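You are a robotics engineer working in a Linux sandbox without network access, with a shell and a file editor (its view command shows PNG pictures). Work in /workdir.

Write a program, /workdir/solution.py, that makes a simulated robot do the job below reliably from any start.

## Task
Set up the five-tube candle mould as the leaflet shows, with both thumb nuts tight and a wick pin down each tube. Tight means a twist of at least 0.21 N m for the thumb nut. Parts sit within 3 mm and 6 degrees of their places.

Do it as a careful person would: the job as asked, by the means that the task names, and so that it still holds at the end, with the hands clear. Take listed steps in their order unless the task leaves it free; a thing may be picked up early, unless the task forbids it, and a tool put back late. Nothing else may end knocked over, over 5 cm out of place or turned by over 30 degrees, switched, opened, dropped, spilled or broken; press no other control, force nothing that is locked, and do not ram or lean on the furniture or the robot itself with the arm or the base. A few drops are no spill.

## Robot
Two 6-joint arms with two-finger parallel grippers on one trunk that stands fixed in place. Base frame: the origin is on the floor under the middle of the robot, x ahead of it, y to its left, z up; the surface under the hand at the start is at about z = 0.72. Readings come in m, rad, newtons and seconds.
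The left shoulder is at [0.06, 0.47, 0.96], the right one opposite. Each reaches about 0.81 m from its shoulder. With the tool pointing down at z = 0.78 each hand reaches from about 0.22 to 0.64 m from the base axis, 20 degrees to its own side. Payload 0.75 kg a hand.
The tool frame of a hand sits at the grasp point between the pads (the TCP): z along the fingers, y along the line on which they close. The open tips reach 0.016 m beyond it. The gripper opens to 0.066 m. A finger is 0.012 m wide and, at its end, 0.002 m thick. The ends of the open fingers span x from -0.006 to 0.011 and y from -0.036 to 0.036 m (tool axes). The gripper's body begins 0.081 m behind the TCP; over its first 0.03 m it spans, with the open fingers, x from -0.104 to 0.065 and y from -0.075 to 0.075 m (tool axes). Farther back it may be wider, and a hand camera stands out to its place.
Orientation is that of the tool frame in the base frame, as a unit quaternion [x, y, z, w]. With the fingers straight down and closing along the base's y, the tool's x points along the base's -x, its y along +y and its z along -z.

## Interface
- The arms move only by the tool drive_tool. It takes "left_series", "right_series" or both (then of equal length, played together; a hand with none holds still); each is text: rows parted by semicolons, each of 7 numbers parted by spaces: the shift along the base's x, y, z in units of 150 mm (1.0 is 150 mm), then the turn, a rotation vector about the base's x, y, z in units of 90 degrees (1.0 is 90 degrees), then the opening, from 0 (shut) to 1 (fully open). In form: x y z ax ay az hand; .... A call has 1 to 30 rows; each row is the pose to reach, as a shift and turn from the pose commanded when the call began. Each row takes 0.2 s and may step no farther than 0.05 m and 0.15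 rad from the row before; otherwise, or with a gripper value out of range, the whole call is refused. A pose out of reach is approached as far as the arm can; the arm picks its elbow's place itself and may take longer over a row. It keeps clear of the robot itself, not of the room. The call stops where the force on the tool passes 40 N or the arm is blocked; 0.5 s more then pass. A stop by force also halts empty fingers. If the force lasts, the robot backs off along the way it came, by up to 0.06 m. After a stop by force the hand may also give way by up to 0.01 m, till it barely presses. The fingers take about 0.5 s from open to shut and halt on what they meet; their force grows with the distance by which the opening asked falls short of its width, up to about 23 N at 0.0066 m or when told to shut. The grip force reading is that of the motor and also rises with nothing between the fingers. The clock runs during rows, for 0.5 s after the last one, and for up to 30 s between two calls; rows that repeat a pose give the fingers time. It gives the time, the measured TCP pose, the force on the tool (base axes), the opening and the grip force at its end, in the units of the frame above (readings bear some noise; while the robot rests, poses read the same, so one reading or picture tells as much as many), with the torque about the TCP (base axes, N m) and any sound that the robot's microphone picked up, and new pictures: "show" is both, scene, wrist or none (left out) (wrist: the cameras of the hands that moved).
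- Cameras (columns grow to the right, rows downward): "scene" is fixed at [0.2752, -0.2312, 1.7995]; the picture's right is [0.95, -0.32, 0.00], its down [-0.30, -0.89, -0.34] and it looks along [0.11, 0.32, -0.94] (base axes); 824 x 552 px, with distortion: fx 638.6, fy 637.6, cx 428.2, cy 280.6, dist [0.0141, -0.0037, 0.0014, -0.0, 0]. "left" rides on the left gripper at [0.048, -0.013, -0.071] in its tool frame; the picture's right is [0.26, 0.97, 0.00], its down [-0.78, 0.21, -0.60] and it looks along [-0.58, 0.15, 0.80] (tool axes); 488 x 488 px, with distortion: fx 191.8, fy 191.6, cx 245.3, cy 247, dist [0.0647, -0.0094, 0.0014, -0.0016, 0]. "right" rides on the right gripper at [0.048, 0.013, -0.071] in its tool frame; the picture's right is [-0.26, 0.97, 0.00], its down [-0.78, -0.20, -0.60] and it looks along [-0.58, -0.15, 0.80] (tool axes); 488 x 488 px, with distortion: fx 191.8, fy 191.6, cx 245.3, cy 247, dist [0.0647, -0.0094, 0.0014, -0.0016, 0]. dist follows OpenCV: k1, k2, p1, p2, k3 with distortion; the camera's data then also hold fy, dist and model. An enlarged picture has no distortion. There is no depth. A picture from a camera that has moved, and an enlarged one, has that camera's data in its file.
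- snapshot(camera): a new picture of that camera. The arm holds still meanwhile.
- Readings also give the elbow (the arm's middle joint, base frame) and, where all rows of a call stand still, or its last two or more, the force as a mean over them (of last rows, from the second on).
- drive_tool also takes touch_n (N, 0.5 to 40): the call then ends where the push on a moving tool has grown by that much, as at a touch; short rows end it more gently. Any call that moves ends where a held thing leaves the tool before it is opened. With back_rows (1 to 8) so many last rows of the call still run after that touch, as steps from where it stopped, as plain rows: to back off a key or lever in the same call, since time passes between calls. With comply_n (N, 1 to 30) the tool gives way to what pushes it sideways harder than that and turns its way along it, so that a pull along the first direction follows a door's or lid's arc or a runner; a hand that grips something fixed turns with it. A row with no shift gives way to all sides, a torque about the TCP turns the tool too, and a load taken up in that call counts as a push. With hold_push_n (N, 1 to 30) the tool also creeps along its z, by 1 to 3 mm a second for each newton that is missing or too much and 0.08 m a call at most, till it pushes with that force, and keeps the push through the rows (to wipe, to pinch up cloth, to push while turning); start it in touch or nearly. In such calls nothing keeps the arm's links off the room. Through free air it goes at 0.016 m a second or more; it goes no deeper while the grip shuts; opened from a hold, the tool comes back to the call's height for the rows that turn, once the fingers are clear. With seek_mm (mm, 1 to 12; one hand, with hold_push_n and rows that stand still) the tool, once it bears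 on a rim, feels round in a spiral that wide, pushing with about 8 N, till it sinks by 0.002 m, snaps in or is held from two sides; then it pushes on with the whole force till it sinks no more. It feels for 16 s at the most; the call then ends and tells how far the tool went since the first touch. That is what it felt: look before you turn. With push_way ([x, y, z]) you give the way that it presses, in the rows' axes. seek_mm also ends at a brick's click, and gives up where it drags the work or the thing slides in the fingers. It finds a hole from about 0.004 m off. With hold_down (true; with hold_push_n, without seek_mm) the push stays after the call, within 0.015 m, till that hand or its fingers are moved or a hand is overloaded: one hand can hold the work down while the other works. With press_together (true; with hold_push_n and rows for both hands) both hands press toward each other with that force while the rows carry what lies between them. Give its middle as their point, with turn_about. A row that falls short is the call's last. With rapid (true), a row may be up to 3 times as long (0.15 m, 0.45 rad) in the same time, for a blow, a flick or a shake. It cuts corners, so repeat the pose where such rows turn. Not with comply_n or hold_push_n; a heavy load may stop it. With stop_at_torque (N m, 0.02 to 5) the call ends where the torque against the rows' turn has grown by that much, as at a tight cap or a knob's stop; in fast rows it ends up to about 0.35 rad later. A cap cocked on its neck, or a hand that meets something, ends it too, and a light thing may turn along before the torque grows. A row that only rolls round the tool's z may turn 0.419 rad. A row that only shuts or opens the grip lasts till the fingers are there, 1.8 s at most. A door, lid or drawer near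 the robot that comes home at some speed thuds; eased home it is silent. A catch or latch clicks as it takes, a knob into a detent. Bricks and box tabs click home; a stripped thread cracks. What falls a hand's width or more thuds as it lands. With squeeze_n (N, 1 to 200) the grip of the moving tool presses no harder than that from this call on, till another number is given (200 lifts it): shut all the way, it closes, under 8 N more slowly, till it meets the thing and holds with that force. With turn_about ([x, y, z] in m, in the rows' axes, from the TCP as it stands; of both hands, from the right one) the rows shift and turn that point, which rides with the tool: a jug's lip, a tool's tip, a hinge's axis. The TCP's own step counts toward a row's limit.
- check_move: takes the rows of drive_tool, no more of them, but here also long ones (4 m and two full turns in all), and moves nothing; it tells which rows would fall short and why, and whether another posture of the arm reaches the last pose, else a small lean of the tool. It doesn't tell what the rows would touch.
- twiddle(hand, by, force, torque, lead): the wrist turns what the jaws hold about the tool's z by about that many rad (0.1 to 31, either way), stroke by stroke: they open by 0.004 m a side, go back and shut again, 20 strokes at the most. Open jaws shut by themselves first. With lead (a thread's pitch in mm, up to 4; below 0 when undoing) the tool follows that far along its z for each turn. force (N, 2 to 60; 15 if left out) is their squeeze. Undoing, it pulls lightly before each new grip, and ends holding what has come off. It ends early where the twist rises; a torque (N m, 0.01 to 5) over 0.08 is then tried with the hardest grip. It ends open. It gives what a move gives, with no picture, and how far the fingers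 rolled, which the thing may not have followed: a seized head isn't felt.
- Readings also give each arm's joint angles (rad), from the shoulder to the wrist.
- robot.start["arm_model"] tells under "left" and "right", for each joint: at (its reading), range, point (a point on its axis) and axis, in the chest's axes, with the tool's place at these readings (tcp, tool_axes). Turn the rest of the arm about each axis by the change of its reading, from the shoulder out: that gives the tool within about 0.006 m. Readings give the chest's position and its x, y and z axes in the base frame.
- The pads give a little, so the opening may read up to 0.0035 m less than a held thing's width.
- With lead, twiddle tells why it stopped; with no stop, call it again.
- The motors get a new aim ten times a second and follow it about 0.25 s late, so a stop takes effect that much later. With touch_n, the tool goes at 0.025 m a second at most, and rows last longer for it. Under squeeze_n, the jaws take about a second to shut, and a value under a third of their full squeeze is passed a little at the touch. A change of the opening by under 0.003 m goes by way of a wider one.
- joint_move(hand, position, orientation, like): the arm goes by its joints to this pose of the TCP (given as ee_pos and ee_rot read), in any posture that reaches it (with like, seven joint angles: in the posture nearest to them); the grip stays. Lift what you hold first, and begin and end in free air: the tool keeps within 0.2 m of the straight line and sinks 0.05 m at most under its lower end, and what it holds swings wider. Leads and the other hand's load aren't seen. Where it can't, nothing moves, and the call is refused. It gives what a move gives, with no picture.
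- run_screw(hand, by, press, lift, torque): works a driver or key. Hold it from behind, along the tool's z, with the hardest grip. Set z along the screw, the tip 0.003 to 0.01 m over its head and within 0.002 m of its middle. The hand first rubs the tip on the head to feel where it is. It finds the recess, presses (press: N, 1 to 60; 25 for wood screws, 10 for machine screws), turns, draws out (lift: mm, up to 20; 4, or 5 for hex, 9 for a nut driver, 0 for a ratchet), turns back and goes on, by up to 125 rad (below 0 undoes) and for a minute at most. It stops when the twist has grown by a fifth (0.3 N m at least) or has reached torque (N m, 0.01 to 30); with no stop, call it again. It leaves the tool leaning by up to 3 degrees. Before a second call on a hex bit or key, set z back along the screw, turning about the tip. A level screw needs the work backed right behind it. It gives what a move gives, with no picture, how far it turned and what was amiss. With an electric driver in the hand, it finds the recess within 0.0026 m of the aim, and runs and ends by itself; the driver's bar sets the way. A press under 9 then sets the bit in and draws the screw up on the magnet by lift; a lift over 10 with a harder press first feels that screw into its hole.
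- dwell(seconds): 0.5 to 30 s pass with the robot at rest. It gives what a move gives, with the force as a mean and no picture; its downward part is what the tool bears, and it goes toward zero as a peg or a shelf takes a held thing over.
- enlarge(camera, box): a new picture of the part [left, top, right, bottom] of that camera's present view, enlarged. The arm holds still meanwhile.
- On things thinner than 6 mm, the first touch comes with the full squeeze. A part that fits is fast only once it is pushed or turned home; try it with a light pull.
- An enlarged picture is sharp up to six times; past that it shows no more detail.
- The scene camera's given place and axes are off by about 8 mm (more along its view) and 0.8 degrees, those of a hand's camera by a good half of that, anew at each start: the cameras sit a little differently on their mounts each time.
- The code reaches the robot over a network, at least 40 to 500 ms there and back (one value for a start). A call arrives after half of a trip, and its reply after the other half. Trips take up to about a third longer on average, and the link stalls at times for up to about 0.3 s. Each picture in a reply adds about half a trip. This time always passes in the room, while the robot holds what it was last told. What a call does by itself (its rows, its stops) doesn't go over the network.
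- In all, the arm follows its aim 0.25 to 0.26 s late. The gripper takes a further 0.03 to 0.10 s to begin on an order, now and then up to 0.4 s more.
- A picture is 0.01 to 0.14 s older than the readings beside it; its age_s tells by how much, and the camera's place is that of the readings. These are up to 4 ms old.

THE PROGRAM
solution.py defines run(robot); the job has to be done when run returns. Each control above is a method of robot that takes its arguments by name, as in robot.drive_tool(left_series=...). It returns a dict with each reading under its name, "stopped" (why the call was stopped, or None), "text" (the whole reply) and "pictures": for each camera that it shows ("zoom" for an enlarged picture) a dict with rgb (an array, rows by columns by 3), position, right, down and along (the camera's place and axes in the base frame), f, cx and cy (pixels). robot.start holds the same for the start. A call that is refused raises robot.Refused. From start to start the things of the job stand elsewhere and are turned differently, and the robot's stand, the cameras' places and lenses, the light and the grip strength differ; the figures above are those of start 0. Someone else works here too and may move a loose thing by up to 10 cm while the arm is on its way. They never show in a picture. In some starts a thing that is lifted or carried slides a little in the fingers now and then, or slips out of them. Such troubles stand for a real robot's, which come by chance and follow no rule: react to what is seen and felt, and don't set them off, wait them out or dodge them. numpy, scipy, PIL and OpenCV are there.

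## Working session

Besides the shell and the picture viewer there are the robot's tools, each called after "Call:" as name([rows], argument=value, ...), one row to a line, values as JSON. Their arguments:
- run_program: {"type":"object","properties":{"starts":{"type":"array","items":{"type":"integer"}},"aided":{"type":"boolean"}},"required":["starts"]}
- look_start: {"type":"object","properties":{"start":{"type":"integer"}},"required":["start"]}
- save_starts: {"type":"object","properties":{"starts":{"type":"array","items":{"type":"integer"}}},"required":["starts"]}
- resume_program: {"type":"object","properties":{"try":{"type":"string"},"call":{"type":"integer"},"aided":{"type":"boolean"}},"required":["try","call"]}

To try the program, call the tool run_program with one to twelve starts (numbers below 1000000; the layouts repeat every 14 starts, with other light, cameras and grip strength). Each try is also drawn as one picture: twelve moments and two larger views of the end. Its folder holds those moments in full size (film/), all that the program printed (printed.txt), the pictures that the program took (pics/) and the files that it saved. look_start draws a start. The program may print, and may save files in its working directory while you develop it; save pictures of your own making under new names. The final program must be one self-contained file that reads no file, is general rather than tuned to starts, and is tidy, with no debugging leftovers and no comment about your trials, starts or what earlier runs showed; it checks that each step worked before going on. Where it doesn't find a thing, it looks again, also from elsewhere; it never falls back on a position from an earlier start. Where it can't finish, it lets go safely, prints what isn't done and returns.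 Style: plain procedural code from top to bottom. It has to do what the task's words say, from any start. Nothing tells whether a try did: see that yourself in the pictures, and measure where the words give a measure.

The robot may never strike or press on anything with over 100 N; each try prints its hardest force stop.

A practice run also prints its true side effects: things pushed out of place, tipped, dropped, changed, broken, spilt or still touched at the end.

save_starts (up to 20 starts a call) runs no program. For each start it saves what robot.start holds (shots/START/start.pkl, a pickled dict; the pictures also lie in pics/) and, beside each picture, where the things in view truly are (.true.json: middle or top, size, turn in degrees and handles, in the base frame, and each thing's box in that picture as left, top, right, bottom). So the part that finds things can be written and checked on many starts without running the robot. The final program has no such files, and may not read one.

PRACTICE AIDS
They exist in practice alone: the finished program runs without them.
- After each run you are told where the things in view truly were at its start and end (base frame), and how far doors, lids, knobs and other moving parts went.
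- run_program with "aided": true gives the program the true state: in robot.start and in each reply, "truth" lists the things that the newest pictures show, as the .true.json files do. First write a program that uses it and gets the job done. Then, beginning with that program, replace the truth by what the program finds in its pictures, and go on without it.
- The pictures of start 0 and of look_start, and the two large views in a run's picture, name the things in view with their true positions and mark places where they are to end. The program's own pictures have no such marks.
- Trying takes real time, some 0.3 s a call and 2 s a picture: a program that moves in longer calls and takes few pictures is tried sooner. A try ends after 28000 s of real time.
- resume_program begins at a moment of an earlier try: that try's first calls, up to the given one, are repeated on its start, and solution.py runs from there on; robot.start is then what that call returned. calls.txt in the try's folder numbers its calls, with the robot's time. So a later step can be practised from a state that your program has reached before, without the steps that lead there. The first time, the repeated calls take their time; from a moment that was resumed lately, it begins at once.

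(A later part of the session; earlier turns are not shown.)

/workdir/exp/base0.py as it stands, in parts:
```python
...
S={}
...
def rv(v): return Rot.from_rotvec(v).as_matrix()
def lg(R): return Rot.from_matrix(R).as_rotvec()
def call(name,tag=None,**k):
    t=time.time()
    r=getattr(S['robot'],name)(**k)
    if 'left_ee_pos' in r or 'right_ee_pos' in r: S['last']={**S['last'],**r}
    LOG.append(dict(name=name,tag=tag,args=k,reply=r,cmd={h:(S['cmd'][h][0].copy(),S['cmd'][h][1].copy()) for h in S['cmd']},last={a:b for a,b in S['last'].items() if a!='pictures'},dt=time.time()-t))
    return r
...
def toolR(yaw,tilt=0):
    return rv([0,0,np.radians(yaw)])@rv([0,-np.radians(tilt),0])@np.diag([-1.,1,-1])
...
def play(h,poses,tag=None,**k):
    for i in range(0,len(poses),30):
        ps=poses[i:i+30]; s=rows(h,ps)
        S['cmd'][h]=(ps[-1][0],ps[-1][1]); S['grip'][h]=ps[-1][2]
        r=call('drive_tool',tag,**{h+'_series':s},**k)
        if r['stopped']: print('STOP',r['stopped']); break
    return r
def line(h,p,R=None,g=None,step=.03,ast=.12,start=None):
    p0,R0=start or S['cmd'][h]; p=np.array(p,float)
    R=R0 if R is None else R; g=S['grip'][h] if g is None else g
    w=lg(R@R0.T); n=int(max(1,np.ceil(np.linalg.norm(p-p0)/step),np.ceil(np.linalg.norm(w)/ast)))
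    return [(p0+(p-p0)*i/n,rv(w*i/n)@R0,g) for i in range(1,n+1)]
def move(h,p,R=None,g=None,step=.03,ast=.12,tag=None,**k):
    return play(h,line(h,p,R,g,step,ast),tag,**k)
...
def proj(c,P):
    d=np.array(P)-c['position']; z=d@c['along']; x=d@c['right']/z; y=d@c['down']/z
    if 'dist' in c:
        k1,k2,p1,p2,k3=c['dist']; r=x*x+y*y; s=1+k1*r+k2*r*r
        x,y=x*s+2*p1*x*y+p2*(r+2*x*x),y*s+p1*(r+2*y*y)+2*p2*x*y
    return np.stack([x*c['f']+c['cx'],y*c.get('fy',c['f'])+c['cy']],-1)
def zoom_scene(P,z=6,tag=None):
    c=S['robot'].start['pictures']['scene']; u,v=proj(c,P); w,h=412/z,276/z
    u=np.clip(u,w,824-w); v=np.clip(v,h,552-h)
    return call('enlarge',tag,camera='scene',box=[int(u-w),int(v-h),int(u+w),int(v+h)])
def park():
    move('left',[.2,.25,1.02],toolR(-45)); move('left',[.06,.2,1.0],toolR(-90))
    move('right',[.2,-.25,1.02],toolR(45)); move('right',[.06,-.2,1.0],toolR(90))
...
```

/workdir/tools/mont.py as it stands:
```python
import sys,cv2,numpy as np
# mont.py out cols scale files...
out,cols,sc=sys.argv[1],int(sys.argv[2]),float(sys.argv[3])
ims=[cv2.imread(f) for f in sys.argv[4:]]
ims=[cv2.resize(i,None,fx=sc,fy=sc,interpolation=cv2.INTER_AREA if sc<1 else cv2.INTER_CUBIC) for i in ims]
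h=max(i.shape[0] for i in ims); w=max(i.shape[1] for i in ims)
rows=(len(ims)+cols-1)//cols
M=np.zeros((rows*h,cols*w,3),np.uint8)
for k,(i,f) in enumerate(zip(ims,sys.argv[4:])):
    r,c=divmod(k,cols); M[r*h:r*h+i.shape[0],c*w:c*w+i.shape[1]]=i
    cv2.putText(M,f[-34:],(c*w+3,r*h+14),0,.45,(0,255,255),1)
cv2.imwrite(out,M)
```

View /workdir/v/a.jpg

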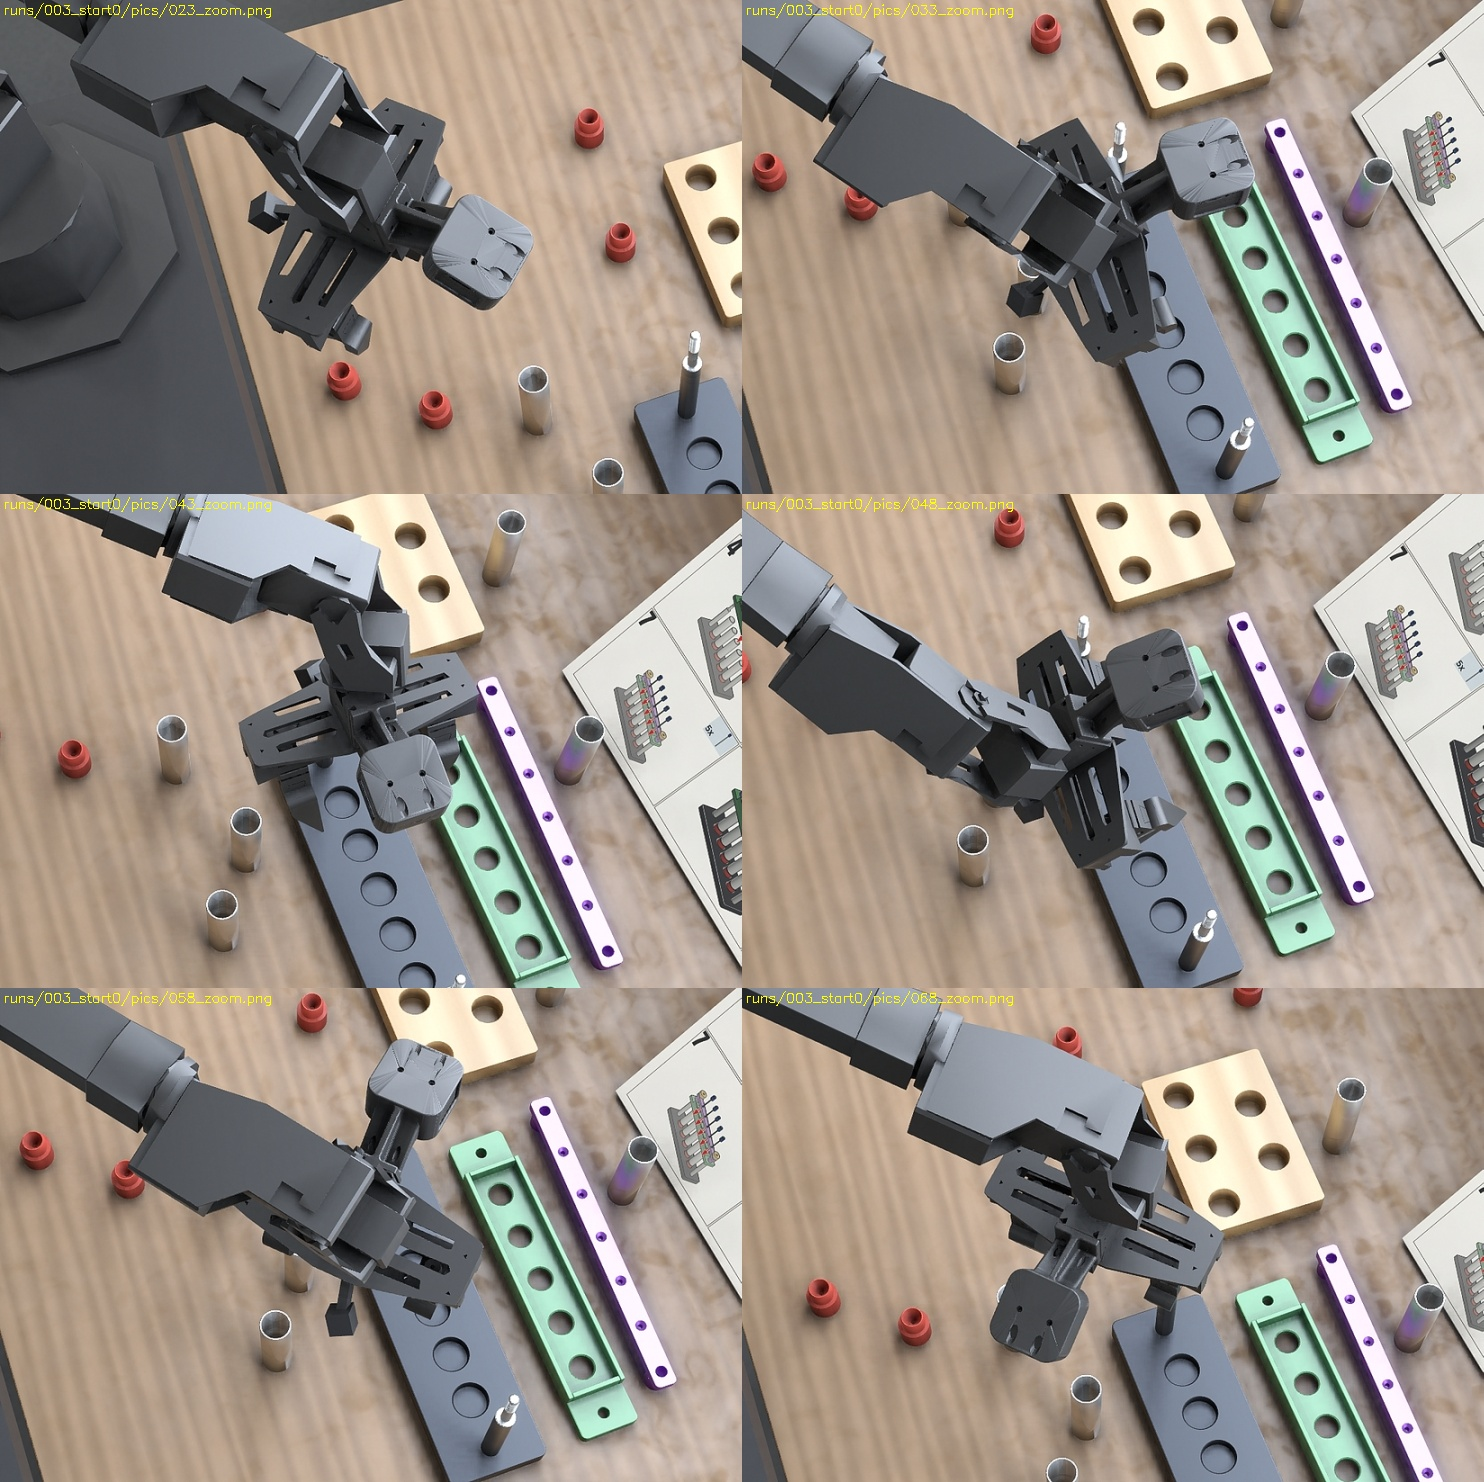

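```bash
cd /workdir; cat > exp/kin0.py <<'E'
SG={'left':-1,'right':1}
CT=np.array([[0,0,1.],[0,1,0],[-1,0,0]])
def Rx(a): return rv([a,0,0])
def Ry(a): return rv([0,a,0])
def Rz(a): return rv([0,0,a])
def fk(h,q):
    s=SG[h]; A=Rz(s*q[0]); p=np.array([.06,-s*.47,.96])+A@Ry(q[1])@[.05955,0,.3]
    B=A@Ry(q[1]+q[2]-np.pi/2); p=p+B[:,0]*.3
    R=B@Rx(s*q[3])@Ry(q[4])@Rx(s*q[5])@CT
    return p+R[:,2]*.19974,R
def ik(h,p,R):
    s=SG[h]; w=np.array(p)-R[:,2]*.19974-[.06,-s*.47,.96]
    az=np.arctan2(w[1],w[0]); r=np.hypot(w[0],w[1]); d=np.hypot(r,w[2]); a=np.hypot(.05955,.3); b=.3; o=np.arctan2(.05955,.3)
    if d>a+b-.005: return None
    q2=np.pi/2-np.arctan2(w[2],r)-np.arccos((a*a+d*d-b*b)/(2*a*d))-o
    q3=np.pi-np.arccos((a*a+b*b-d*d)/(2*a*b))+o
    M=(Rz(az)@Ry(q2+q3-np.pi/2)).T@R@CT.T
    q5=np.arccos(M[0,0]); q4=np.arctan2(M[1,0],-M[2,0]); q6=np.arctan2(M[0,1],M[0,2])
    q=np.array([s*az,q2,q3,s*q4,q5,s*q6])
    if q2>1.18 or q5>2.15 or q5<.25 or abs(q4)>1.5 or abs(q6)>2.95: return None
    return q
def joints(h): return np.delete(S['last'][h+'_joint angles'],2)
def jmove(h,q,g=None,tag=None,**k):
    q0=ik(h,*S['cmd'][h]); q0=joints(h) if q0 is None else q0
    g=S['grip'][h] if g is None else g
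    n=1
    while True:
        ps=[fk(h,q0+(q-q0)*i/n) for i in range(n+1)]
        if all(np.linalg.norm(a[0]-b[0])<.04 and np.linalg.norm(lg(a[1]@b[1].T))<.14 for a,b in zip(ps,ps[1:])): break
        n+=1
    return play(h,[(p,R,g) for p,R in ps[1:]],tag,**k)
E
cat > exp/e2.py <<'E'
def main(robot):
    t0=time.time()
    for h in SG:
        m=robot.start['arm_model'][h]; p,R=fk(h,np.delete(m['at'],2)); print(p-[0,0,.96]-m['tcp'],lg(R@np.array(m['tool_axes'])),ik(h,p,R))
    park()
    r=call('snapshot','scene',camera='scene')
    b=np.array([t for t in r['truth'] if t['name']=='mould base'][0]['centre']); b[2]=.74
    for x in (.35,.62):
        for y in (-.25,.05,.35): zoom_scene([x,y,.74],2.5,'tile')
    for dy in (-.08,.08): zoom_scene(b+[0,dy,.04],6,'base')
    rng=np.random.default_rng(int(b[0]*1000))
    for h in SG:
        home=S['cmd'][h]
        qs=[]
        while len(qs)<16:
            R=toolR(rng.uniform(-180,180),rng.uniform(-35,30)); p=np.r_[b[:2]+rng.uniform(-.22,.22,2),rng.uniform(.92,1.0)]
            q=ik(h,p,R)
            if q is None or p[0]>.56 or p[0]<.25: continue
            d=R.T@(b-p)-[.048,0,-.071]; d/=np.linalg.norm(d)
            if d[2]>.93 and -.3<d[0]<.08: qs.append(q)
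        qs.sort(key=lambda q:q[5])
        move(h,[.28,-SG[h]*.2,1.0],toolR(SG[h]*45))
        for q in qs:
            jmove(h,q,tag='go')
            call('enlarge','w'+h,camera=h,box=[84,0,404,320])
        q=ik(h,[.38,-SG[h]*.12,.95],toolR(SG[h]*45,10)); jmove(h,q)
        if h=='left':
            for j in range(6):
                o=[]
                for d in (.04,0,-.04,0):
                    qq=q.copy(); qq[j]+=d; play(h,[(*fk(h,qq),1)]*3,'hyst'); o.append(joints(h)[j]-qq[j])
                    if d==0: call('enlarge','hy',camera=h,box=[144,0,344,200])
                print('hyst',j,np.array(o))
        c=robot.start['pictures']['scene']
        if h=='left':
            p=np.array([.42,.2,1.15]); v=c['position']-p; v/=np.linalg.norm(v)
            z=np.array([.8,-.6,0]); z-=v*(z@v); z/=np.linalg.norm(z)
            for roll,g in ((0,1),(0,.3),(90,.3),(170,.3),(170,1)):
                R=np.c_[-v,np.cross(z,-v),z]@Rz(np.radians(roll))
                move(h,p+z*.05,R,g); call('dwell',seconds=.5); zoom_scene(p,3.2,'hand')
            move(h,p+z*.05,np.c_[-v,np.cross(z,-v),z])
        move(h,[.28,-SG[h]*.2,1.0],toolR(SG[h]*45))
        move(h,*home)
    print(t0,time.time()-t0)
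E
cat exp/base0.py exp/kin0.py exp/e2.py > solution.py
```

```text
(no output)
```

Call:
run_program(starts=[6,9,3], aided=true)

```text
start 6: the program ran to its end; ended at 206 s after 137 calls; force stops 0; side effects: none; picture: runs/004_start6/film.png
truly, at the start (base frame, m): mould base middle [0.454, 0.072, 0.794], turned -93.0 degrees; tip seal middle [0.328, 0.092, 0.735], turned -3.0 degrees; mould tube middle [0.432, 0.475, 0.76], turned 9.0 degrees; wick pin middle [0.577, -0.145, 0.785], turned -110.0 degrees; tip seal middle [0.462, 0.322, 0.735], turned 121.0 degrees; mould tube middle [0.46, 0.387, 0.76], turned -73.0 degrees; wick pin middle [0.56, -0.192, 0.785], turned -110.0 degrees; tip seal middle [0.297, 0.186, 0.735], turned 107.0 degrees; mould tube middle [0.369, -0.029, 0.76], turned -162.0 degrees; wick pin middle [0.543, -0.239, 0.785], turned -110.0 degrees; tip seal middle [0.343, 0.34, 0.735], turned 21.0 degrees; mould tube middle [0.655, 0.282, 0.76], turned 90.0 degrees; wick pin middle [0.616, -0.186, 0.785], turned -110.0 degrees; tip seal middle [0.396, 0.268, 0.735], turned 55.0 degrees; mould tube middle [0.322, 0.237, 0.76], turned -127.0 degrees; wick pin middle [0.599, -0.233, 0.785], turned -110.0 degrees
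truly, at the end (base frame, m): mould base middle [0.454, 0.072, 0.794], turned -93.0 degrees; tip seal middle [0.328, 0.092, 0.735], turned -3.0 degrees; mould tube middle [0.432, 0.475, 0.76], turned 9.0 degrees; wick pin middle [0.577, -0.145, 0.785], turned -110.0 degrees; tip seal middle [0.462, 0.322, 0.735], turned 121.0 degrees; mould tube middle [0.46, 0.387, 0.76], turned -73.0 degrees; wick pin middle [0.56, -0.192, 0.785], turned -110.0 degrees; tip seal middle [0.297, 0.186, 0.735], turned 107.0 degrees; mould tube middle [0.369, -0.029, 0.76], turned -162.0 degrees; wick pin middle [0.543, -0.239, 0.785], turned -110.0 degrees; tip seal middle [0.343, 0.34, 0.735], turned 21.0 degrees; mould tube middle [0.655, 0.282, 0.76], turned 90.0 degrees; wick pin middle [0.616, -0.186, 0.785], turned -110.0 degrees; tip seal middle [0.396, 0.268, 0.735], turned 55.0 degrees; mould tube middle [0.322, 0.237, 0.76], turned -127.0 degrees; wick pin middle [0.599, -0.233, 0.785], turned -110.0 degrees
[-0.  0.  0.] [ 0.0001  0.0009 -0.0008] [0.7046 0.1293 1.5961 0.0009 1.4361 0.7011]
[-0.0002  0.     -0.    ] [-0.0001  0.0008  0.0009] [1.0568 0.2964 1.1311 0.0014 1.7363 1.0519]
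hyst 0 [-0.0077 -0.0047 -0.0027 -0.0077]
hyst 1 [-0.004  0.022  0.019 -0.006]
hyst 2 [-0.0015  0.0145  0.0055 -0.0065]
hyst 3 [0.0133 0.0163 0.0183 0.0163]
hyst 4 [-0.0018  0.0082  0.0062  0.0012]
hyst 5 [-0.0145 -0.0065 -0.0065 -0.0145]
1797953809.069617 163.7806613445282

start 9: the program ran to its end; ended at 159 s after 137 calls; force stops 0; side effects: none; picture: runs/004_start9/film.png
truly, at the start (base frame, m): mould base middle [0.356, -0.069, 0.794], turned -89.0 degrees; tip seal middle [0.665, 0.209, 0.735], turned 40.0 degrees; mould tube middle [0.407, 0.305, 0.76], turned -23.0 degrees; wick pin middle [0.415, -0.309, 0.785], turned -96.0 degrees; tip seal middle [0.465, 0.282, 0.735], turned 176.0 degrees; mould tube middle [0.464, 0.079, 0.76], turned 88.0 degrees; wick pin middle [0.41, -0.359, 0.785], turned -96.0 degrees; tip seal middle [0.338, 0.143, 0.735], turned 177.0 degrees; mould tube middle [0.455, -0.038, 0.76], turned 133.0 degrees; wick pin middle [0.404, -0.409, 0.785], turned -96.0 degrees; tip seal middle [0.399, 0.164, 0.735], turned 95.0 degrees; mould tube middle [0.565, 0.302, 0.76], turned -135.0 degrees; wick pin middle [0.462, -0.339, 0.785], turned -96.0 degrees; tip seal middle [0.47, 0.164, 0.735], turned -133.0 degrees; mould tube middle [0.529, 0.251, 0.76], turned 62.0 degrees; wick pin middle [0.457, -0.389, 0.785], turned -96.0 degrees
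truly, at the end (base frame, m): mould base middle [0.356, -0.069, 0.794], turned -89.0 degrees; tip seal middle [0.665, 0.209, 0.735], turned 40.0 degrees; mould tube middle [0.407, 0.305, 0.76], turned -23.0 degrees; wick pin middle [0.415, -0.309, 0.785], turned -96.0 degrees; tip seal middle [0.465, 0.282, 0.735], turned 176.0 degrees; mould tube middle [0.464, 0.079, 0.76], turned 88.0 degrees; wick pin middle [0.41, -0.359, 0.785], turned -96.0 degrees; tip seal middle [0.338, 0.143, 0.735], turned 177.0 degrees; mould tube middle [0.455, -0.038, 0.76], turned 133.0 degrees; wick pin middle [0.404, -0.409, 0.785], turned -96.0 degrees; tip seal middle [0.399, 0.164, 0.735], turned 95.0 degrees; mould tube middle [0.565, 0.302, 0.76], turned -135.0 degrees; wick pin middle [0.462, -0.339, 0.785], turned -96.0 degrees; tip seal middle [0.47, 0.164, 0.735], turned -133.0 degrees; mould tube middle [0.529, 0.251, 0.76], turned 62.0 degrees; wick pin middle [0.457, -0.389, 0.785], turned -96.0 degrees
[-0.0001 -0.      0.    ] [ 0.0002  0.0008 -0.0008] [ 0.7793  0.4189  1.3385 -0.0012  1.4083  0.7765]
[-0.      0.     -0.0001] [0.     0.0008 0.0008] [0.8833 0.1658 1.2942 0.0002 1.7029 0.8767]
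hyst 0 [-0.0077 -0.0027 -0.0067 -0.0077]
hyst 1 [-0.005  0.022  0.031 -0.004]
hyst 2 [-0.0115 -0.0035  0.0025 -0.0115]
hyst 3 [0.0163 0.0233 0.0213 0.0213]
hyst 4 [0.0072 0.0122 0.0082 0.0102]
hyst 5 [-0.0165 -0.0115 -0.0165 -0.0235]
1797953809.0584168 138.85648345947266

start 3: the program ran to its end; ended at 180 s after 137 calls; force stops 0; side effects: none; picture: runs/004_start3/film.png
truly, at the start (base frame, m): mould base middle [0.438, -0.042, 0.794], turned -92.0 degrees; tip seal middle [0.472, 0.287, 0.735], turned -177.0 degrees; mould tube middle [0.297, 0.032, 0.76], turned -34.0 degrees; wick pin middle [0.496, -0.253, 0.785], turned -59.0 degrees; tip seal middle [0.24, 0.032, 0.735], turned -28.0 degrees; mould tube middle [0.448, 0.212, 0.76], turned 138.0 degrees; wick pin middle [0.522, -0.296, 0.785], turned -59.0 degrees; tip seal middle [0.258, 0.117, 0.735], turned 75.0 degrees; mould tube middle [0.685, 0.277, 0.76], turned -177.0 degrees; wick pin middle [0.548, -0.339, 0.785], turned -59.0 degrees; tip seal middle [0.652, 0.36, 0.735], turned 20.0 degrees; mould tube middle [0.538, 0.217, 0.764], turned -37.0 degrees; wick pin middle [0.552, -0.249, 0.785], turned -59.0 degrees; tip seal middle [0.395, 0.331, 0.735], turned 113.0 degrees; mould tube middle [0.465, 0.359, 0.76], turned 135.0 degrees; wick pin middle [0.578, -0.292, 0.785], turned -59.0 degrees
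truly, at the end (base frame, m): mould base middle [0.438, -0.042, 0.794], turned -92.0 degrees; tip seal middle [0.472, 0.287, 0.735], turned -177.0 degrees; mould tube middle [0.297, 0.032, 0.76], turned -34.0 degrees; wick pin middle [0.496, -0.253, 0.785], turned -59.0 degrees; tip seal middle [0.24, 0.032, 0.735], turned -28.0 degrees; mould tube middle [0.448, 0.212, 0.76], turned 138.0 degrees; wick pin middle [0.522, -0.296, 0.785], turned -59.0 degrees; tip seal middle [0.258, 0.117, 0.735], turned 75.0 degrees; mould tube middle [0.685, 0.277, 0.76], turned -177.0 degrees; wick pin middle [0.548, -0.339, 0.785], turned -59.0 degrees; tip seal middle [0.652, 0.36, 0.735], turned 20.0 degrees; mould tube middle [0.538, 0.217, 0.764], turned -37.0 degrees; wick pin middle [0.552, -0.249, 0.785], turned -59.0 degrees; tip seal middle [0.395, 0.331, 0.735], turned 113.0 degrees; mould tube middle [0.465, 0.359, 0.76], turned 135.0 degrees; wick pin middle [0.578, -0.292, 0.785], turned -59.0 degrees
[-0.0001 -0.      0.    ] [-0.0001  0.0007 -0.0008] [0.8802 0.1543 1.4724 0.0002 1.5364 0.8779]
[-0.0001  0.0001  0.0001] [0.     0.0009 0.0009] [0.7292 0.2098 1.4099 0.001  1.542  0.7213]
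hyst 0 [-0.0097 -0.0067 -0.0047 -0.0097]
hyst 1 [-0.007  0.014  0.015 -0.009]
hyst 2 [-0.0025  0.0075  0.0105  0.0025]
hyst 3 [0.0163 0.0263 0.0233 0.0113]
hyst 4 [0.0102 0.0122 0.0102 0.0102]
hyst 5 [-0.0185 -0.0065 -0.0115 -0.0165]
1797953809.253905 147.6953639984131
```

```bash
cd /workdir; ls runs
```

```text
002_start0
003_start0
004_start3
004_start6
004_start9
```

```bash
cd /workdir; cat > tools/hand0.py <<'E'
exec(open('exp/base0.py').read()); exec(open('exp/kin0.py').read())
D=pickle.load(open('runs/004_start9/log.pkl','rb'))
ims=[]
for l in D['log']:
    if l['tag']=='hand':
        c=l['reply']['pictures']['zoom']; p=np.array(l['last']['left_ee_pos']); R=Rot.from_quat(l['last']['left_ee_rot']).as_matrix()
        v=R.T@(c['position']-p); side=abs(v[1])>abs(v[0])
        a=np.arange(-120,120,.4)/1000; z=np.arange(-160,40,.4)/1000
        A,Z=np.meshgrid(a,z)
        P=p+A[...,None]*R[:,0 if side else 1]+Z[...,None]*R[:,2]
        uv=proj(c,P).astype('f4'); im=cv2.remap(c['rgb'][...,::-1].copy(),uv[...,0],uv[...,1],1)
        im=(255*(im/255.)**.7).astype('u1'); o=im.copy()
        for t in range(-120,121,20):
            cv2.line(o,(int((t+120)/.4),0),(int((t+120)/.4),500),(0,255,255),1); cv2.putText(im,str(t),(int((t+120)/.4),495),0,.4,(0,0,255))
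        for t in range(-160,41,20):
            cv2.line(o,(0,int((t+160)/.4)),(600,int((t+160)/.4)),(0,255,255),1); cv2.putText(im,str(t),(0,int((t+160)/.4)),0,.4,(0,0,255))
        ims.append(cv2.addWeighted(im,.75,o,.25,0)); print(v,l['last']['left_finger_gap'])
ims.append(ims[0]*0)
cv2.imwrite('v/a.jpg',np.vstack([np.hstack(ims[:3]),np.hstack(ims[3:])]))
E
python3 tools/hand0.py
```

```text
[-0.7479 -0.0207 -0.309 ] 0.066
[-0.7482 -0.0261 -0.3083] 0.0195
[ 0.0107  0.7916 -0.139 ] 0.0195
[0.7675 0.1554 0.1755] 0.0195
[0.77   0.1514 0.175 ] 0.066
```

View /workdir/v/a.jpg

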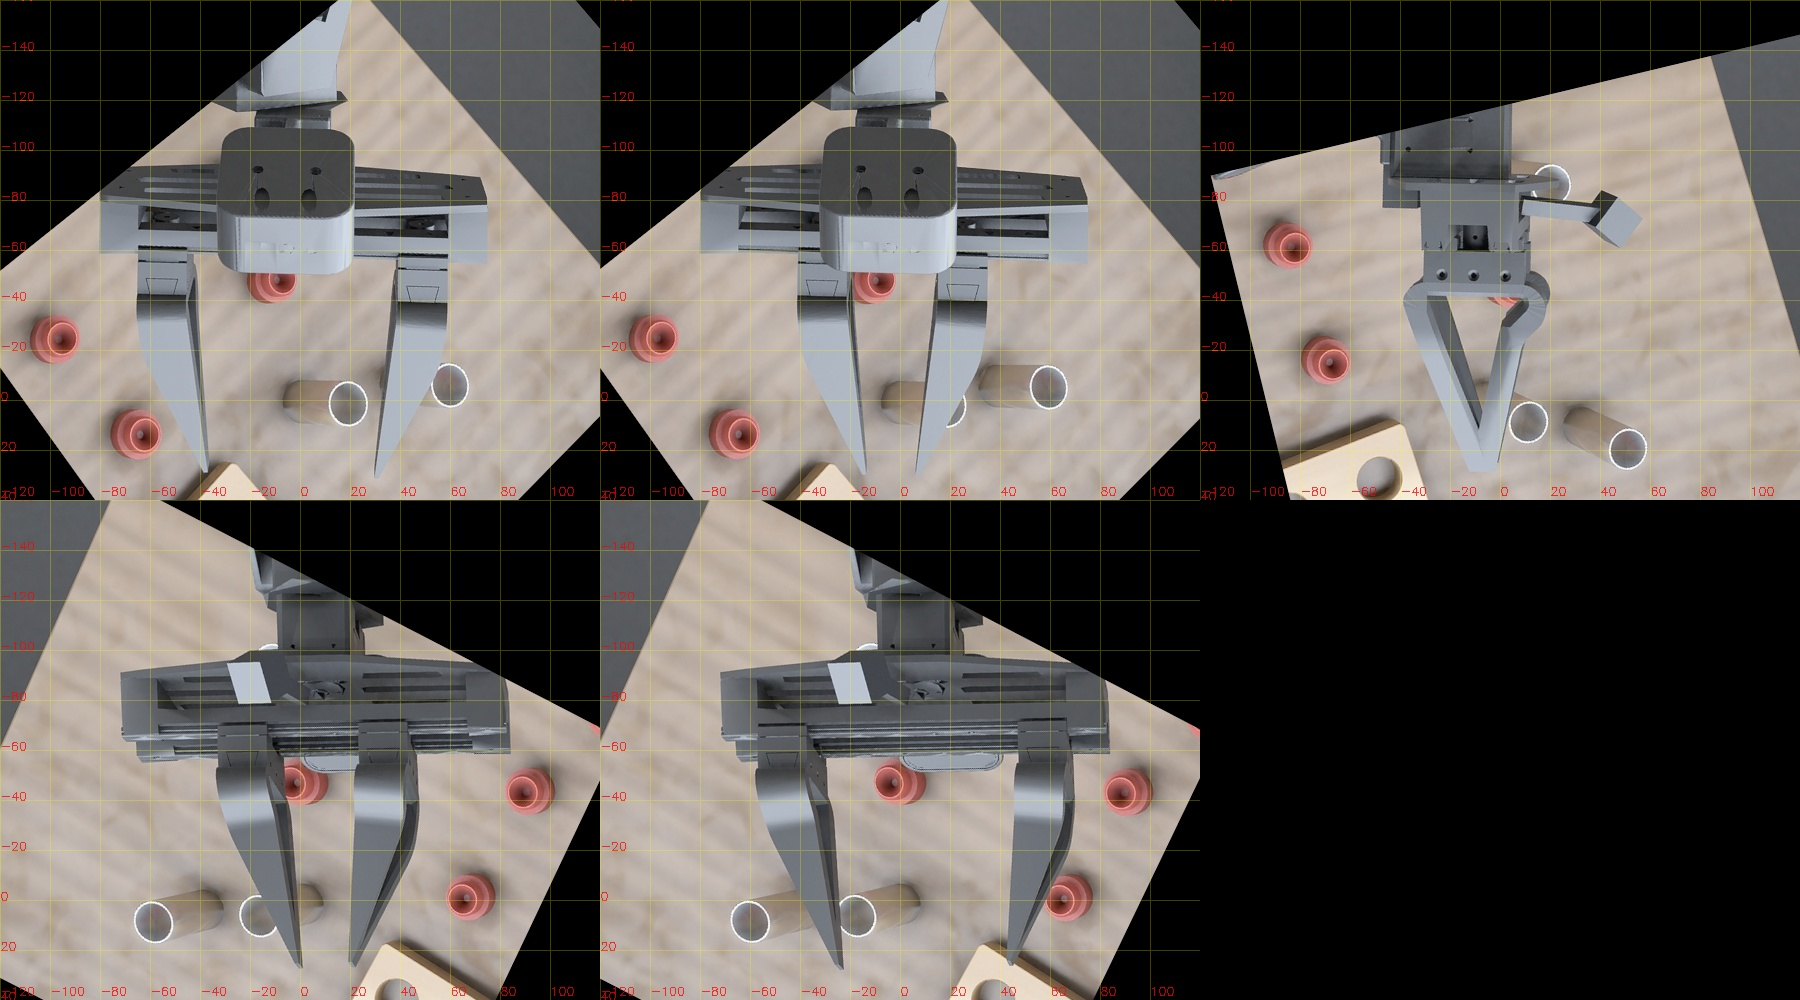

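```bash
cd /workdir
cat > exp/vis0.py <<'E'
from scipy.spatial import ConvexHull
def frame(p,R=np.eye(3)):
    T=np.eye(4); T[:3,:3]=R; T[:3,3]=p; return T
inv=np.linalg.inv
def ap(T,P): return P@T[:3,:3].T+T[:3,3]
def step(x): return frame(x[:3],rv(x[3:]))
def unstep(T): return np.r_[T[:3,3],lg(T[:3,:3])]
def camT(c):
    U,_,V=np.linalg.svd(np.c_[c['right'],c['down'],c['along']]); return frame(np.array(c['position'])*1000,U@V)
def pix(c,Q): return Q[...,:2]/Q[...,2:]*c['f']+[c['cx'],c['cy']]
def planes(V):
    return np.unique(ConvexHull(V).equations.round(5),axis=0)
def box(x0,x1,y0,y1,z0,z1,c=0):
    return planes([(x+sx*a,y+sy*b,z) for x,sx in((x0,1),(x1,-1)) for y,sy in((y0,1),(y1,-1)) for z in(z0,z1) for a,b in((c,0),(0,c))])
def cone(x,z0,z1,r0,r1=None,y=0):
    a=np.arange(20)*np.pi/10
    return planes([(x+r*np.cos(t),y+r*np.sin(t),z) for z,r in((z0,r0),(z1,r1 or r0)) for t in a])
def fingers(gap):
    o=[]
    for s in(1,-1):
        g=gap/2
        A=[(x,s*(g+y),17) for x in(-5,10) for y in(-.5,3)]; B=[(x,s*(g+y),-32) for x in(-23,20) for y in(2,26)]; C=[(x,s*(g+y),z) for x in(-29,29) for y in(3,28) for z in(-43,-62)]
        o+=[planes(A+B),planes(B+C)]
    return o
def hidden(P,eye,solids,m):
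    h=np.zeros(len(P),bool)
    for E in solids:
        a=P@E[:,:3].T+E[:,3]-m; b=E[:,:3]@eye+E[:,3]-m
        with np.errstate(all='ignore'): t=a/(a-b)
        lo=np.where(a>b,t,0).max(1); hi=np.where(a<b,t,1).min(1)
        h|=np.maximum(lo,0)<np.minimum(hi,1)
    return h
def outline(sh,eye,n=1):
    P=[];D=[];K=[];k=0
    for x,y,z,r in sh.get('rings',()):
        m=int(n*(40 if r>9.3 else 24)); a=(np.arange(m)+.5)*2*np.pi/m; c,s=np.cos(a),np.sin(a)
        P.append(np.c_[x+r*c,y+r*s,0*a+z]); D.append(np.c_[-s,c,0*a]); K+=[k]*m; k+=1
    segs=list(sh.get('lines',()))
    for x,y,z0,z1,r,m in sh.get('walls',()):
        d=eye[:2]-[x,y]; b=np.arccos(min(1,r/np.linalg.norm(d)))
        for a in np.arctan2(d[1],d[0])+np.array([b,-b]):
            segs.append(((x+r*np.cos(a),y+r*np.sin(a),z0),(x+r*np.cos(a),y+r*np.sin(a),z1),m))
    for a,b,m in segs:
        m=int(m*n); a=np.array(a,float); d=np.array(b)-a
        P.append(a+np.outer((np.arange(m)+.5)/m,d)); D.append(np.tile(d/np.linalg.norm(d),(m,1))); K+=[k]*m; k+=1
    return np.vstack(P),np.vstack(D),np.array(K)
def visible(c,sh,T,occ=(),n=1):
    eye=inv(T)[:3,3]; P,D,K=outline(sh,eye,n); Q=ap(T,P); u=pix(c,Q); H,W=c['rgb'].shape[:2]
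    ok=(Q[:,2]>15)&(u[:,0]>3)&(u[:,1]>3)&(u[:,0]<W-4)&(u[:,1]<H-4)&~hidden(P,eye,sh['solids'],-.15)
    for To,so in occ: Ti=inv(To); ok&=~hidden(ap(Ti,Q),Ti[:3,3],so,.5)
    return P,D,K,ok
def normals(c,T,P,D):
    u=pix(c,ap(T,P)); t=pix(c,ap(T,P+D*.01))-u; t/=np.linalg.norm(t,axis=1)[:,None]+1e-12
    return u,np.c_[t[:,1],-t[:,0]]
def profile(c,u,n,w):
    if 'im' not in c: c['im']=cv2.GaussianBlur(c['rgb'].astype('f4'),(0,0),.6)
    s=np.arange(-w-1,w+1.01,.5); t=np.c_[-n[:,1],n[:,0]]; v=0
    for o in(-1.5,0,1.5):
        g=((u+o*t)[:,None]+s[None,:,None]*n[:,None]).astype('f4'); v=v+cv2.remap(c['im'],g,None,1,borderMode=cv2.BORDER_REPLICATE)/3
    g=np.linalg.norm(v[:,2:]-v[:,:-2],axis=2); a,b,d=g[:,:-2],g[:,1:-1],g[:,2:]
    pk=(b>a)&(b>=d)&(b>5)
    return s[2:-2]+np.where(pk,.25*(a-d)/np.minimum(a-2*b+d,-1e-6),0),np.where(pk,b,0)
def jac(c,T,P,n):
    Q=ap(T,P); g=np.c_[n,-(n*Q[:,:2]).sum(1)/Q[:,2]]*(c['f']/Q[:,2:]); g=g@T[:3,:3]
    return np.c_[g,np.cross(P,g)]
def choose(pos,st,pred,sg):
    sc=st/(st+20)*np.exp(-.5*((pos-pred[:,None])/sg)**2); i=sc.argmax(1); k=np.arange(len(i))
    return pos[k,i],sc[k,i]
def icp(c,sh,T,T0,L,occ,sched=(5,3,2,1.2,.8)):
    P,D,K,ok=visible(c,sh,T,occ); P,D=P[ok],D[ok]
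    if len(P)<10: return T,0,None,0
    for sg in sched:
        u,n=normals(c,T,P,D); pos,st=profile(c,u,n,np.ceil(sg*2.5)); J=jac(c,T,P,n); x=np.zeros(6); e=unstep(inv(T0)@T)
        for it in range(5):
            r,w=choose(pos,st,J@x,sg); H=(J.T*w)@J/sg**2
            x=np.linalg.solve(H+L,J.T@(w*r)/sg**2-L@e)
        T=T@step(x)
    return T,w.sum(),H,len(P)
def hunt(c,sh,T0,C,occ=(),N=30,reach=50):
    P,D,K,ok=visible(c,sh,T0,occ); P,D=P[ok],D[ok]
    if len(P)<10: return T0,0,None,0
    im=cv2.GaussianBlur(c['rgb'].astype('f4'),(0,0),.8); gx=cv2.Sobel(im,-1,1,0)/8; gy=cv2.Sobel(im,-1,0,1)/8
    a=(gx*gx-gy*gy).sum(2); b=2*(gx*gy).sum(2); m=np.hypot(a,b)+60
    F=cv2.GaussianBlur(np.dstack([a/m,b/m]),(0,0),2)
    rng=np.random.default_rng(0); res=[]; g=np.arange(-reach,reach+1,3.); G=np.stack(np.meshgrid(g,g),-1).reshape(-1,2)
    u0=pix(c,ap(T0,P)).mean(0); Lc=np.linalg.cholesky(C); L=inv(C)
    def A(T): 
        return np.array([jac(c,T,P,np.tile(e,(len(P),1))).mean(0) for e in np.eye(2)])
    A0=A(T0); Kg=C@A0.T@inv(A0@C@A0.T)
    for i in range(N):
        x=Lc@rng.normal(size=6)*(i>0); x-=Kg@A0@x; T=T0@step(x); u,n=normals(c,T,P,D)
        v=cv2.remap(F,(G[:,None]+u).astype('f4'),None,0); s=v[...,0]@(n[:,0]**2-n[:,1]**2)+v[...,1]@(2*n[:,0]*n[:,1])
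        j=s.argmax(); ut=u+G[j]
        res.append((s[j],T,ut))
    res.sort(key=lambda r:-r[0]); out=[]
    for s,T,ut in res[:8]:
        for it in range(3):
            J=np.vstack([jac(c,T,P,np.tile(e,(len(P),1))) for e in np.eye(2)]); r=(ut-pix(c,ap(T,P))).T.ravel()
            T=T@step(np.linalg.solve(J.T@J/400+L,J.T@r/400-L@unstep(inv(T0)@T)))
        out.append(icp(c,sh,T,T0,L,occ))
    b=max(out,key=lambda r:r[1])
    return icp(c,sh,b[0],T0,L,occ,(3,2,1.2,.8))
def draw(c,items,occ=(),z=1):
    im=cv2.resize(c['rgb'][...,::-1],None,fx=z,fy=z,interpolation=cv2.INTER_CUBIC)
    for sh,T in items:
        P,D,K,ok=visible(c,sh,T,occ)
        for u in pix(c,ap(T,P[ok])): cv2.circle(im,tuple(np.round(((u+.5)*z-.5)*16).astype(int)),14,(0,255,255) if sh.get('y') else (0,0,255),-1,cv2.LINE_AA,4)
    return im
def rect(a,b,z,c,n,m): return [((-a+c,s*b,z),(a-c,s*b,z),n) for s in(1,-1)]+[((s*a,-b+c,z),(s*a,b-c,z),m) for s in(1,-1)]
def mk_base(g):
    return dict(rings=[(i*g['pitch'],0,g['h'],g['rs']) for i in range(-2,3)]+[(s*g['px'],0,z,r) for s in(1,-1) for z,r in((g['zs'],g['rp']),(g['zt'],g['rtip']))],
      lines=rect(140,g['w'],g['he'],7,40,12)+rect(140,g['w'],0.3,7,30,10),
      walls=[w for s in(1,-1) for w in((s*g['px'],0,g['h']+2,g['zs']-2,g['rp'],14),(s*g['px'],0,g['zs']+2,145,g['rt'],10))],
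      solids=[box(-140,140,-40,40,0,min(g['h'],g['he']),4)]+[cone(s*g['px'],z0,z1,r) for s in(1,-1) for z0,z1,r in((5,g['zs'],7),(50,g['zt']-1,4))])
def tile(ims,cols):
    ims=list(ims); ims+=[ims[0]*0]*(-len(ims)%cols)
    return np.vstack([np.hstack(ims[i:i+cols]) for i in range(0,len(ims),cols)])
def handT(l,h): return frame(np.array(l[h+'_ee_pos'])*1000,Rot.from_quat(l[h+'_ee_rot']).as_matrix())
def adj(T):
    R=T[:3,:3]; A=np.zeros((6,6)); A[:3,:3]=A[3:,3:]=R; A[:3,3:]=np.cross(T[:3,3],R.T).T; return A
E
cat > tools/g1.py <<'E'
for f in('base0','kin0','vis0'): exec(open(f'exp/{f}.py').read())
g=dict(pitch=40,h=12,he=12,rs=14.2,px=120,zs=108,rp=7,zt=148,rtip=3,w=40,rt=3.9)
sh=mk_base(g); ims=[]
D=pickle.load(open('runs/003_start0/log.pkl','rb'))
for l in [l for l in D['log'] if l['tag']=='z'][0:3:2]:
    c=l['reply']['pictures']['zoom']; T0=inv(camT(c))@frame([510,97,720],Rz(np.radians(-89)))
    A=adj(inv(T0)); C=A@np.diag([5,5,8,.01,.01,.01])**2@A.T
    t=time.time();T,s,H,n=hunt(c,sh,T0,C,reach=90); print(s,n,(camT(c)@T)[:3],time.time()-t)
    ims.append(draw(c,[(sh,T)]))
cv2.imwrite('v/a.jpg',tile(ims,2))
E
python3 tools/g1.py
```

```text
103.88794915241404 227 [[  0.0257   0.9994  -0.023  518.4829]
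 [ -0.9995   0.0253  -0.0177 118.2153]
 [ -0.0171   0.0235   0.9996 711.3708]] 0.5082607269287109
118.63670101349341 260 [[  0.0179   0.9997  -0.0189 514.7749]
 [ -0.9996   0.0175  -0.0204 112.7161]
 [ -0.0201   0.0192   0.9996 726.8511]] 0.6754677295684814
```

View /workdir/v/a.jpg

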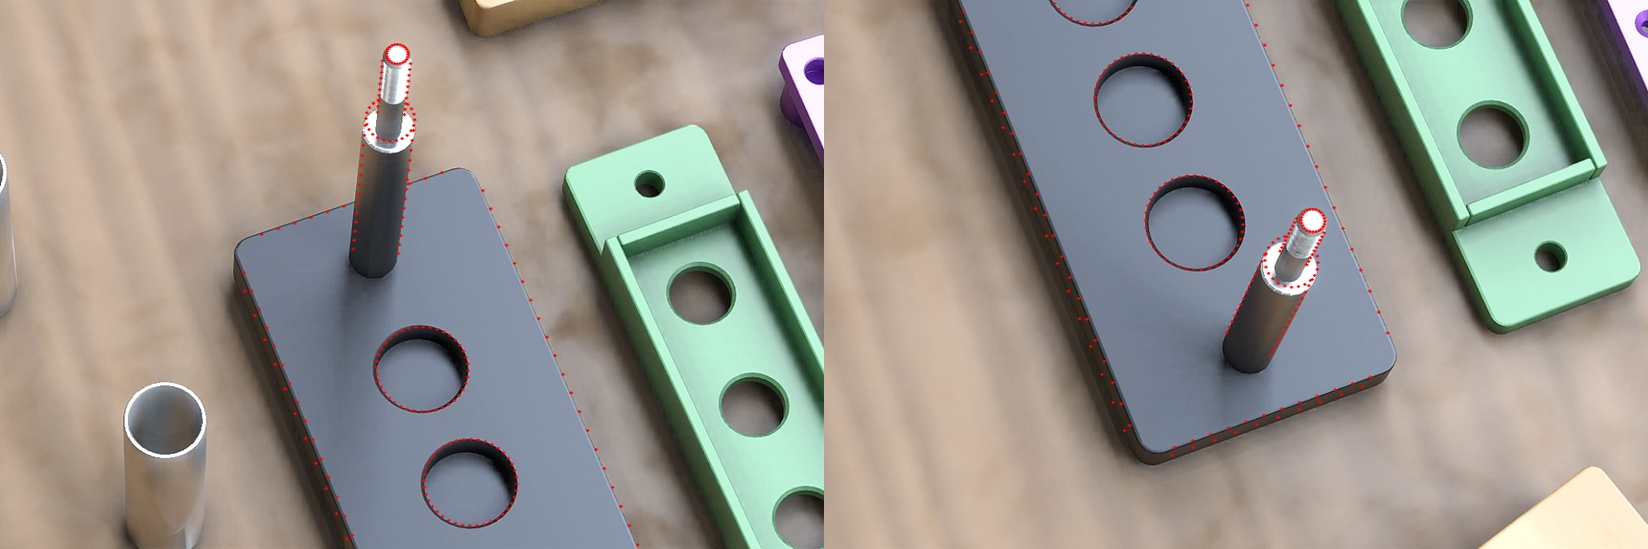

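```bash
cd /workdir; cat >> exp/vis0.py <<'E'
def bundle(mk,g,free,V,sched=(3,2,1.5,1,.7,.7)):
    # V: list of dict(cs=[pictures], T, T0, L, occ)
    g=dict(g); m=len(free)
    for sg in sched:
        sh=mk(g); shs=[mk({**g,k:g[k]+.01}) for k in free]; dat=[]
        for v in V:
            ps=[];ss=[];Js=[]
            for c in v['cs']:
                T=v['T']; P,D,K,ok=visible(c,sh,T,v['occ'],2)
                if ok.sum()<3: continue
                u,n=normals(c,T,P[ok],D[ok]); pos,st=profile(c,u,n,np.ceil(sg*2.5)); J=jac(c,T,P[ok],n)
                Jg=np.array([((outline(s,inv(T)[:3,3],2)[0]-P)[ok]*J[:,:3]).sum(1)/.01 for s in shs]).T
                ps.append(pos);ss.append(st);Js.append(np.c_[J,Jg])
            dat.append([np.vstack(ps),np.vstack(ss),np.vstack(Js),np.zeros(6)])
        y=np.zeros(m)
        for it in range(6):
            A=np.eye(m)*.1; b=np.zeros(m); keep=[]
            for v,(pos,st,J,x) in zip(V,dat):
                r,w=choose(pos,st,J@np.r_[x,y],sg); H=(J.T*w)@J/sg**2; q=J.T@(w*r)/sg**2
                H[:6,:6]+=v['L']; q[:6]-=v['L']@unstep(inv(v['T0'])@v['T']); Hi=inv(H[:6,:6]); v['score']=w.mean(); v['cov']=Hi
                A+=H[6:,6:]-H[6:,:6]@Hi@H[:6,6:]; b+=q[6:]-H[6:,:6]@Hi@q[:6]; keep.append((Hi,H,q))
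            y=np.linalg.solve(A,b)
            for d,(Hi,H,q) in zip(dat,keep): d[3]=Hi@(q[:6]-H[:6,6:]@y)
        for v,d in zip(V,dat): v['T']=v['T']@step(d[3])
        for k,d in zip(free,y): g[k]+=d
    print({k:(round(float(g[k]),2),round(float(s),2)) for k,s in zip(free,np.sqrt(np.diag(inv(A))))},np.mean([v['score'] for v in V]))
    return g
E
cat > tools/g2.py <<'E'
for f in('base0','kin0','vis0'): exec(open(f'exp/{f}.py').read())
g=dict(pitch=40,h=14,he=13.8,rs=14.2,px=120,zs=100,rp=7,zt=148,rtip=3,w=40,rt=3.9)
sh=mk_base(g); V=[]; fo=fingers(66)
for run in ('004_start6','004_start9','004_start3'):
    D=pickle.load(open(f'runs/{run}/log.pkl','rb')); b=D['start']['truth'][0]; B=frame([b['centre'][0]*1000,b['centre'][1]*1000,720],Rz(np.radians(b['yaw'])))
    for l in D['log']:
        if l['tag'] in('wleft','wright'):
            h=l['tag'][1:]; c=l['reply']['pictures']['zoom']; T0=inv(camT(c))@B; Hd=handT(l['last'],h)
            A=adj(inv(B)@Hd); C=A@np.diag([6,6,6,.04,.04,.04])**2@A.T; occ=[(inv(camT(c))@Hd,fo)]
            T,s,H,n=hunt(c,sh,T0,C,occ,N=40,reach=60); 
            V.append(dict(cs=[c],T=T,T0=T0,L=inv(C),occ=occ,run=run,h=h,Hd=Hd,B=B,q=np.delete(l['last'][h+'_joint angles'],2),s=s/max(n,1),f=l['last'][h+'_contact_force'],cmd=l['cmd'][h])); c.pop('im',0)
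print(np.array([v['s'] for v in V]).round(2))
pickle.dump(V,open('v/V.pkl','wb'))
cv2.imwrite('v/a.jpg',cv2.resize(tile([draw(v['cs'][0],[({**sh,'y':1},v['T0']),(sh,v['T'])],v['occ']) for v in V[::12]],4),None,fx=.85,fy=.85,interpolation=3))
E
time python3 tools/g2.py
```

```text
[0.54 0.56 0.55 0.55 0.49 0.55 0.51 0.53 0.48 0.51 0.51 0.52 0.59 0.52 0.58 0.51 0.48 0.49 0.47 0.51 0.46 0.47 0.51 0.45 0.5  0.5  0.43 0.46 0.49 0.45 0.52 0.37 0.54 0.52 0.57 0.52 0.48 0.48 0.44
 0.51 0.51 0.53 0.49 0.5  0.49 0.48 0.57 0.5  0.5  0.5  0.48 0.45 0.47 0.51 0.49 0.51 0.52 0.46 0.55 0.52 0.51 0.53 0.49 0.54 0.47 0.51 0.51 0.43 0.51 0.53 0.5  0.53 0.42 0.48 0.52 0.43 0.52 0.52
 0.51 0.51 0.56 0.49 0.51 0.58 0.53 0.56 0.6  0.49 0.5  0.48 0.52 0.57 0.53 0.54 0.56 0.51]
real	0m45.367s
user	1m27.057s
sys	0m0.838s
```

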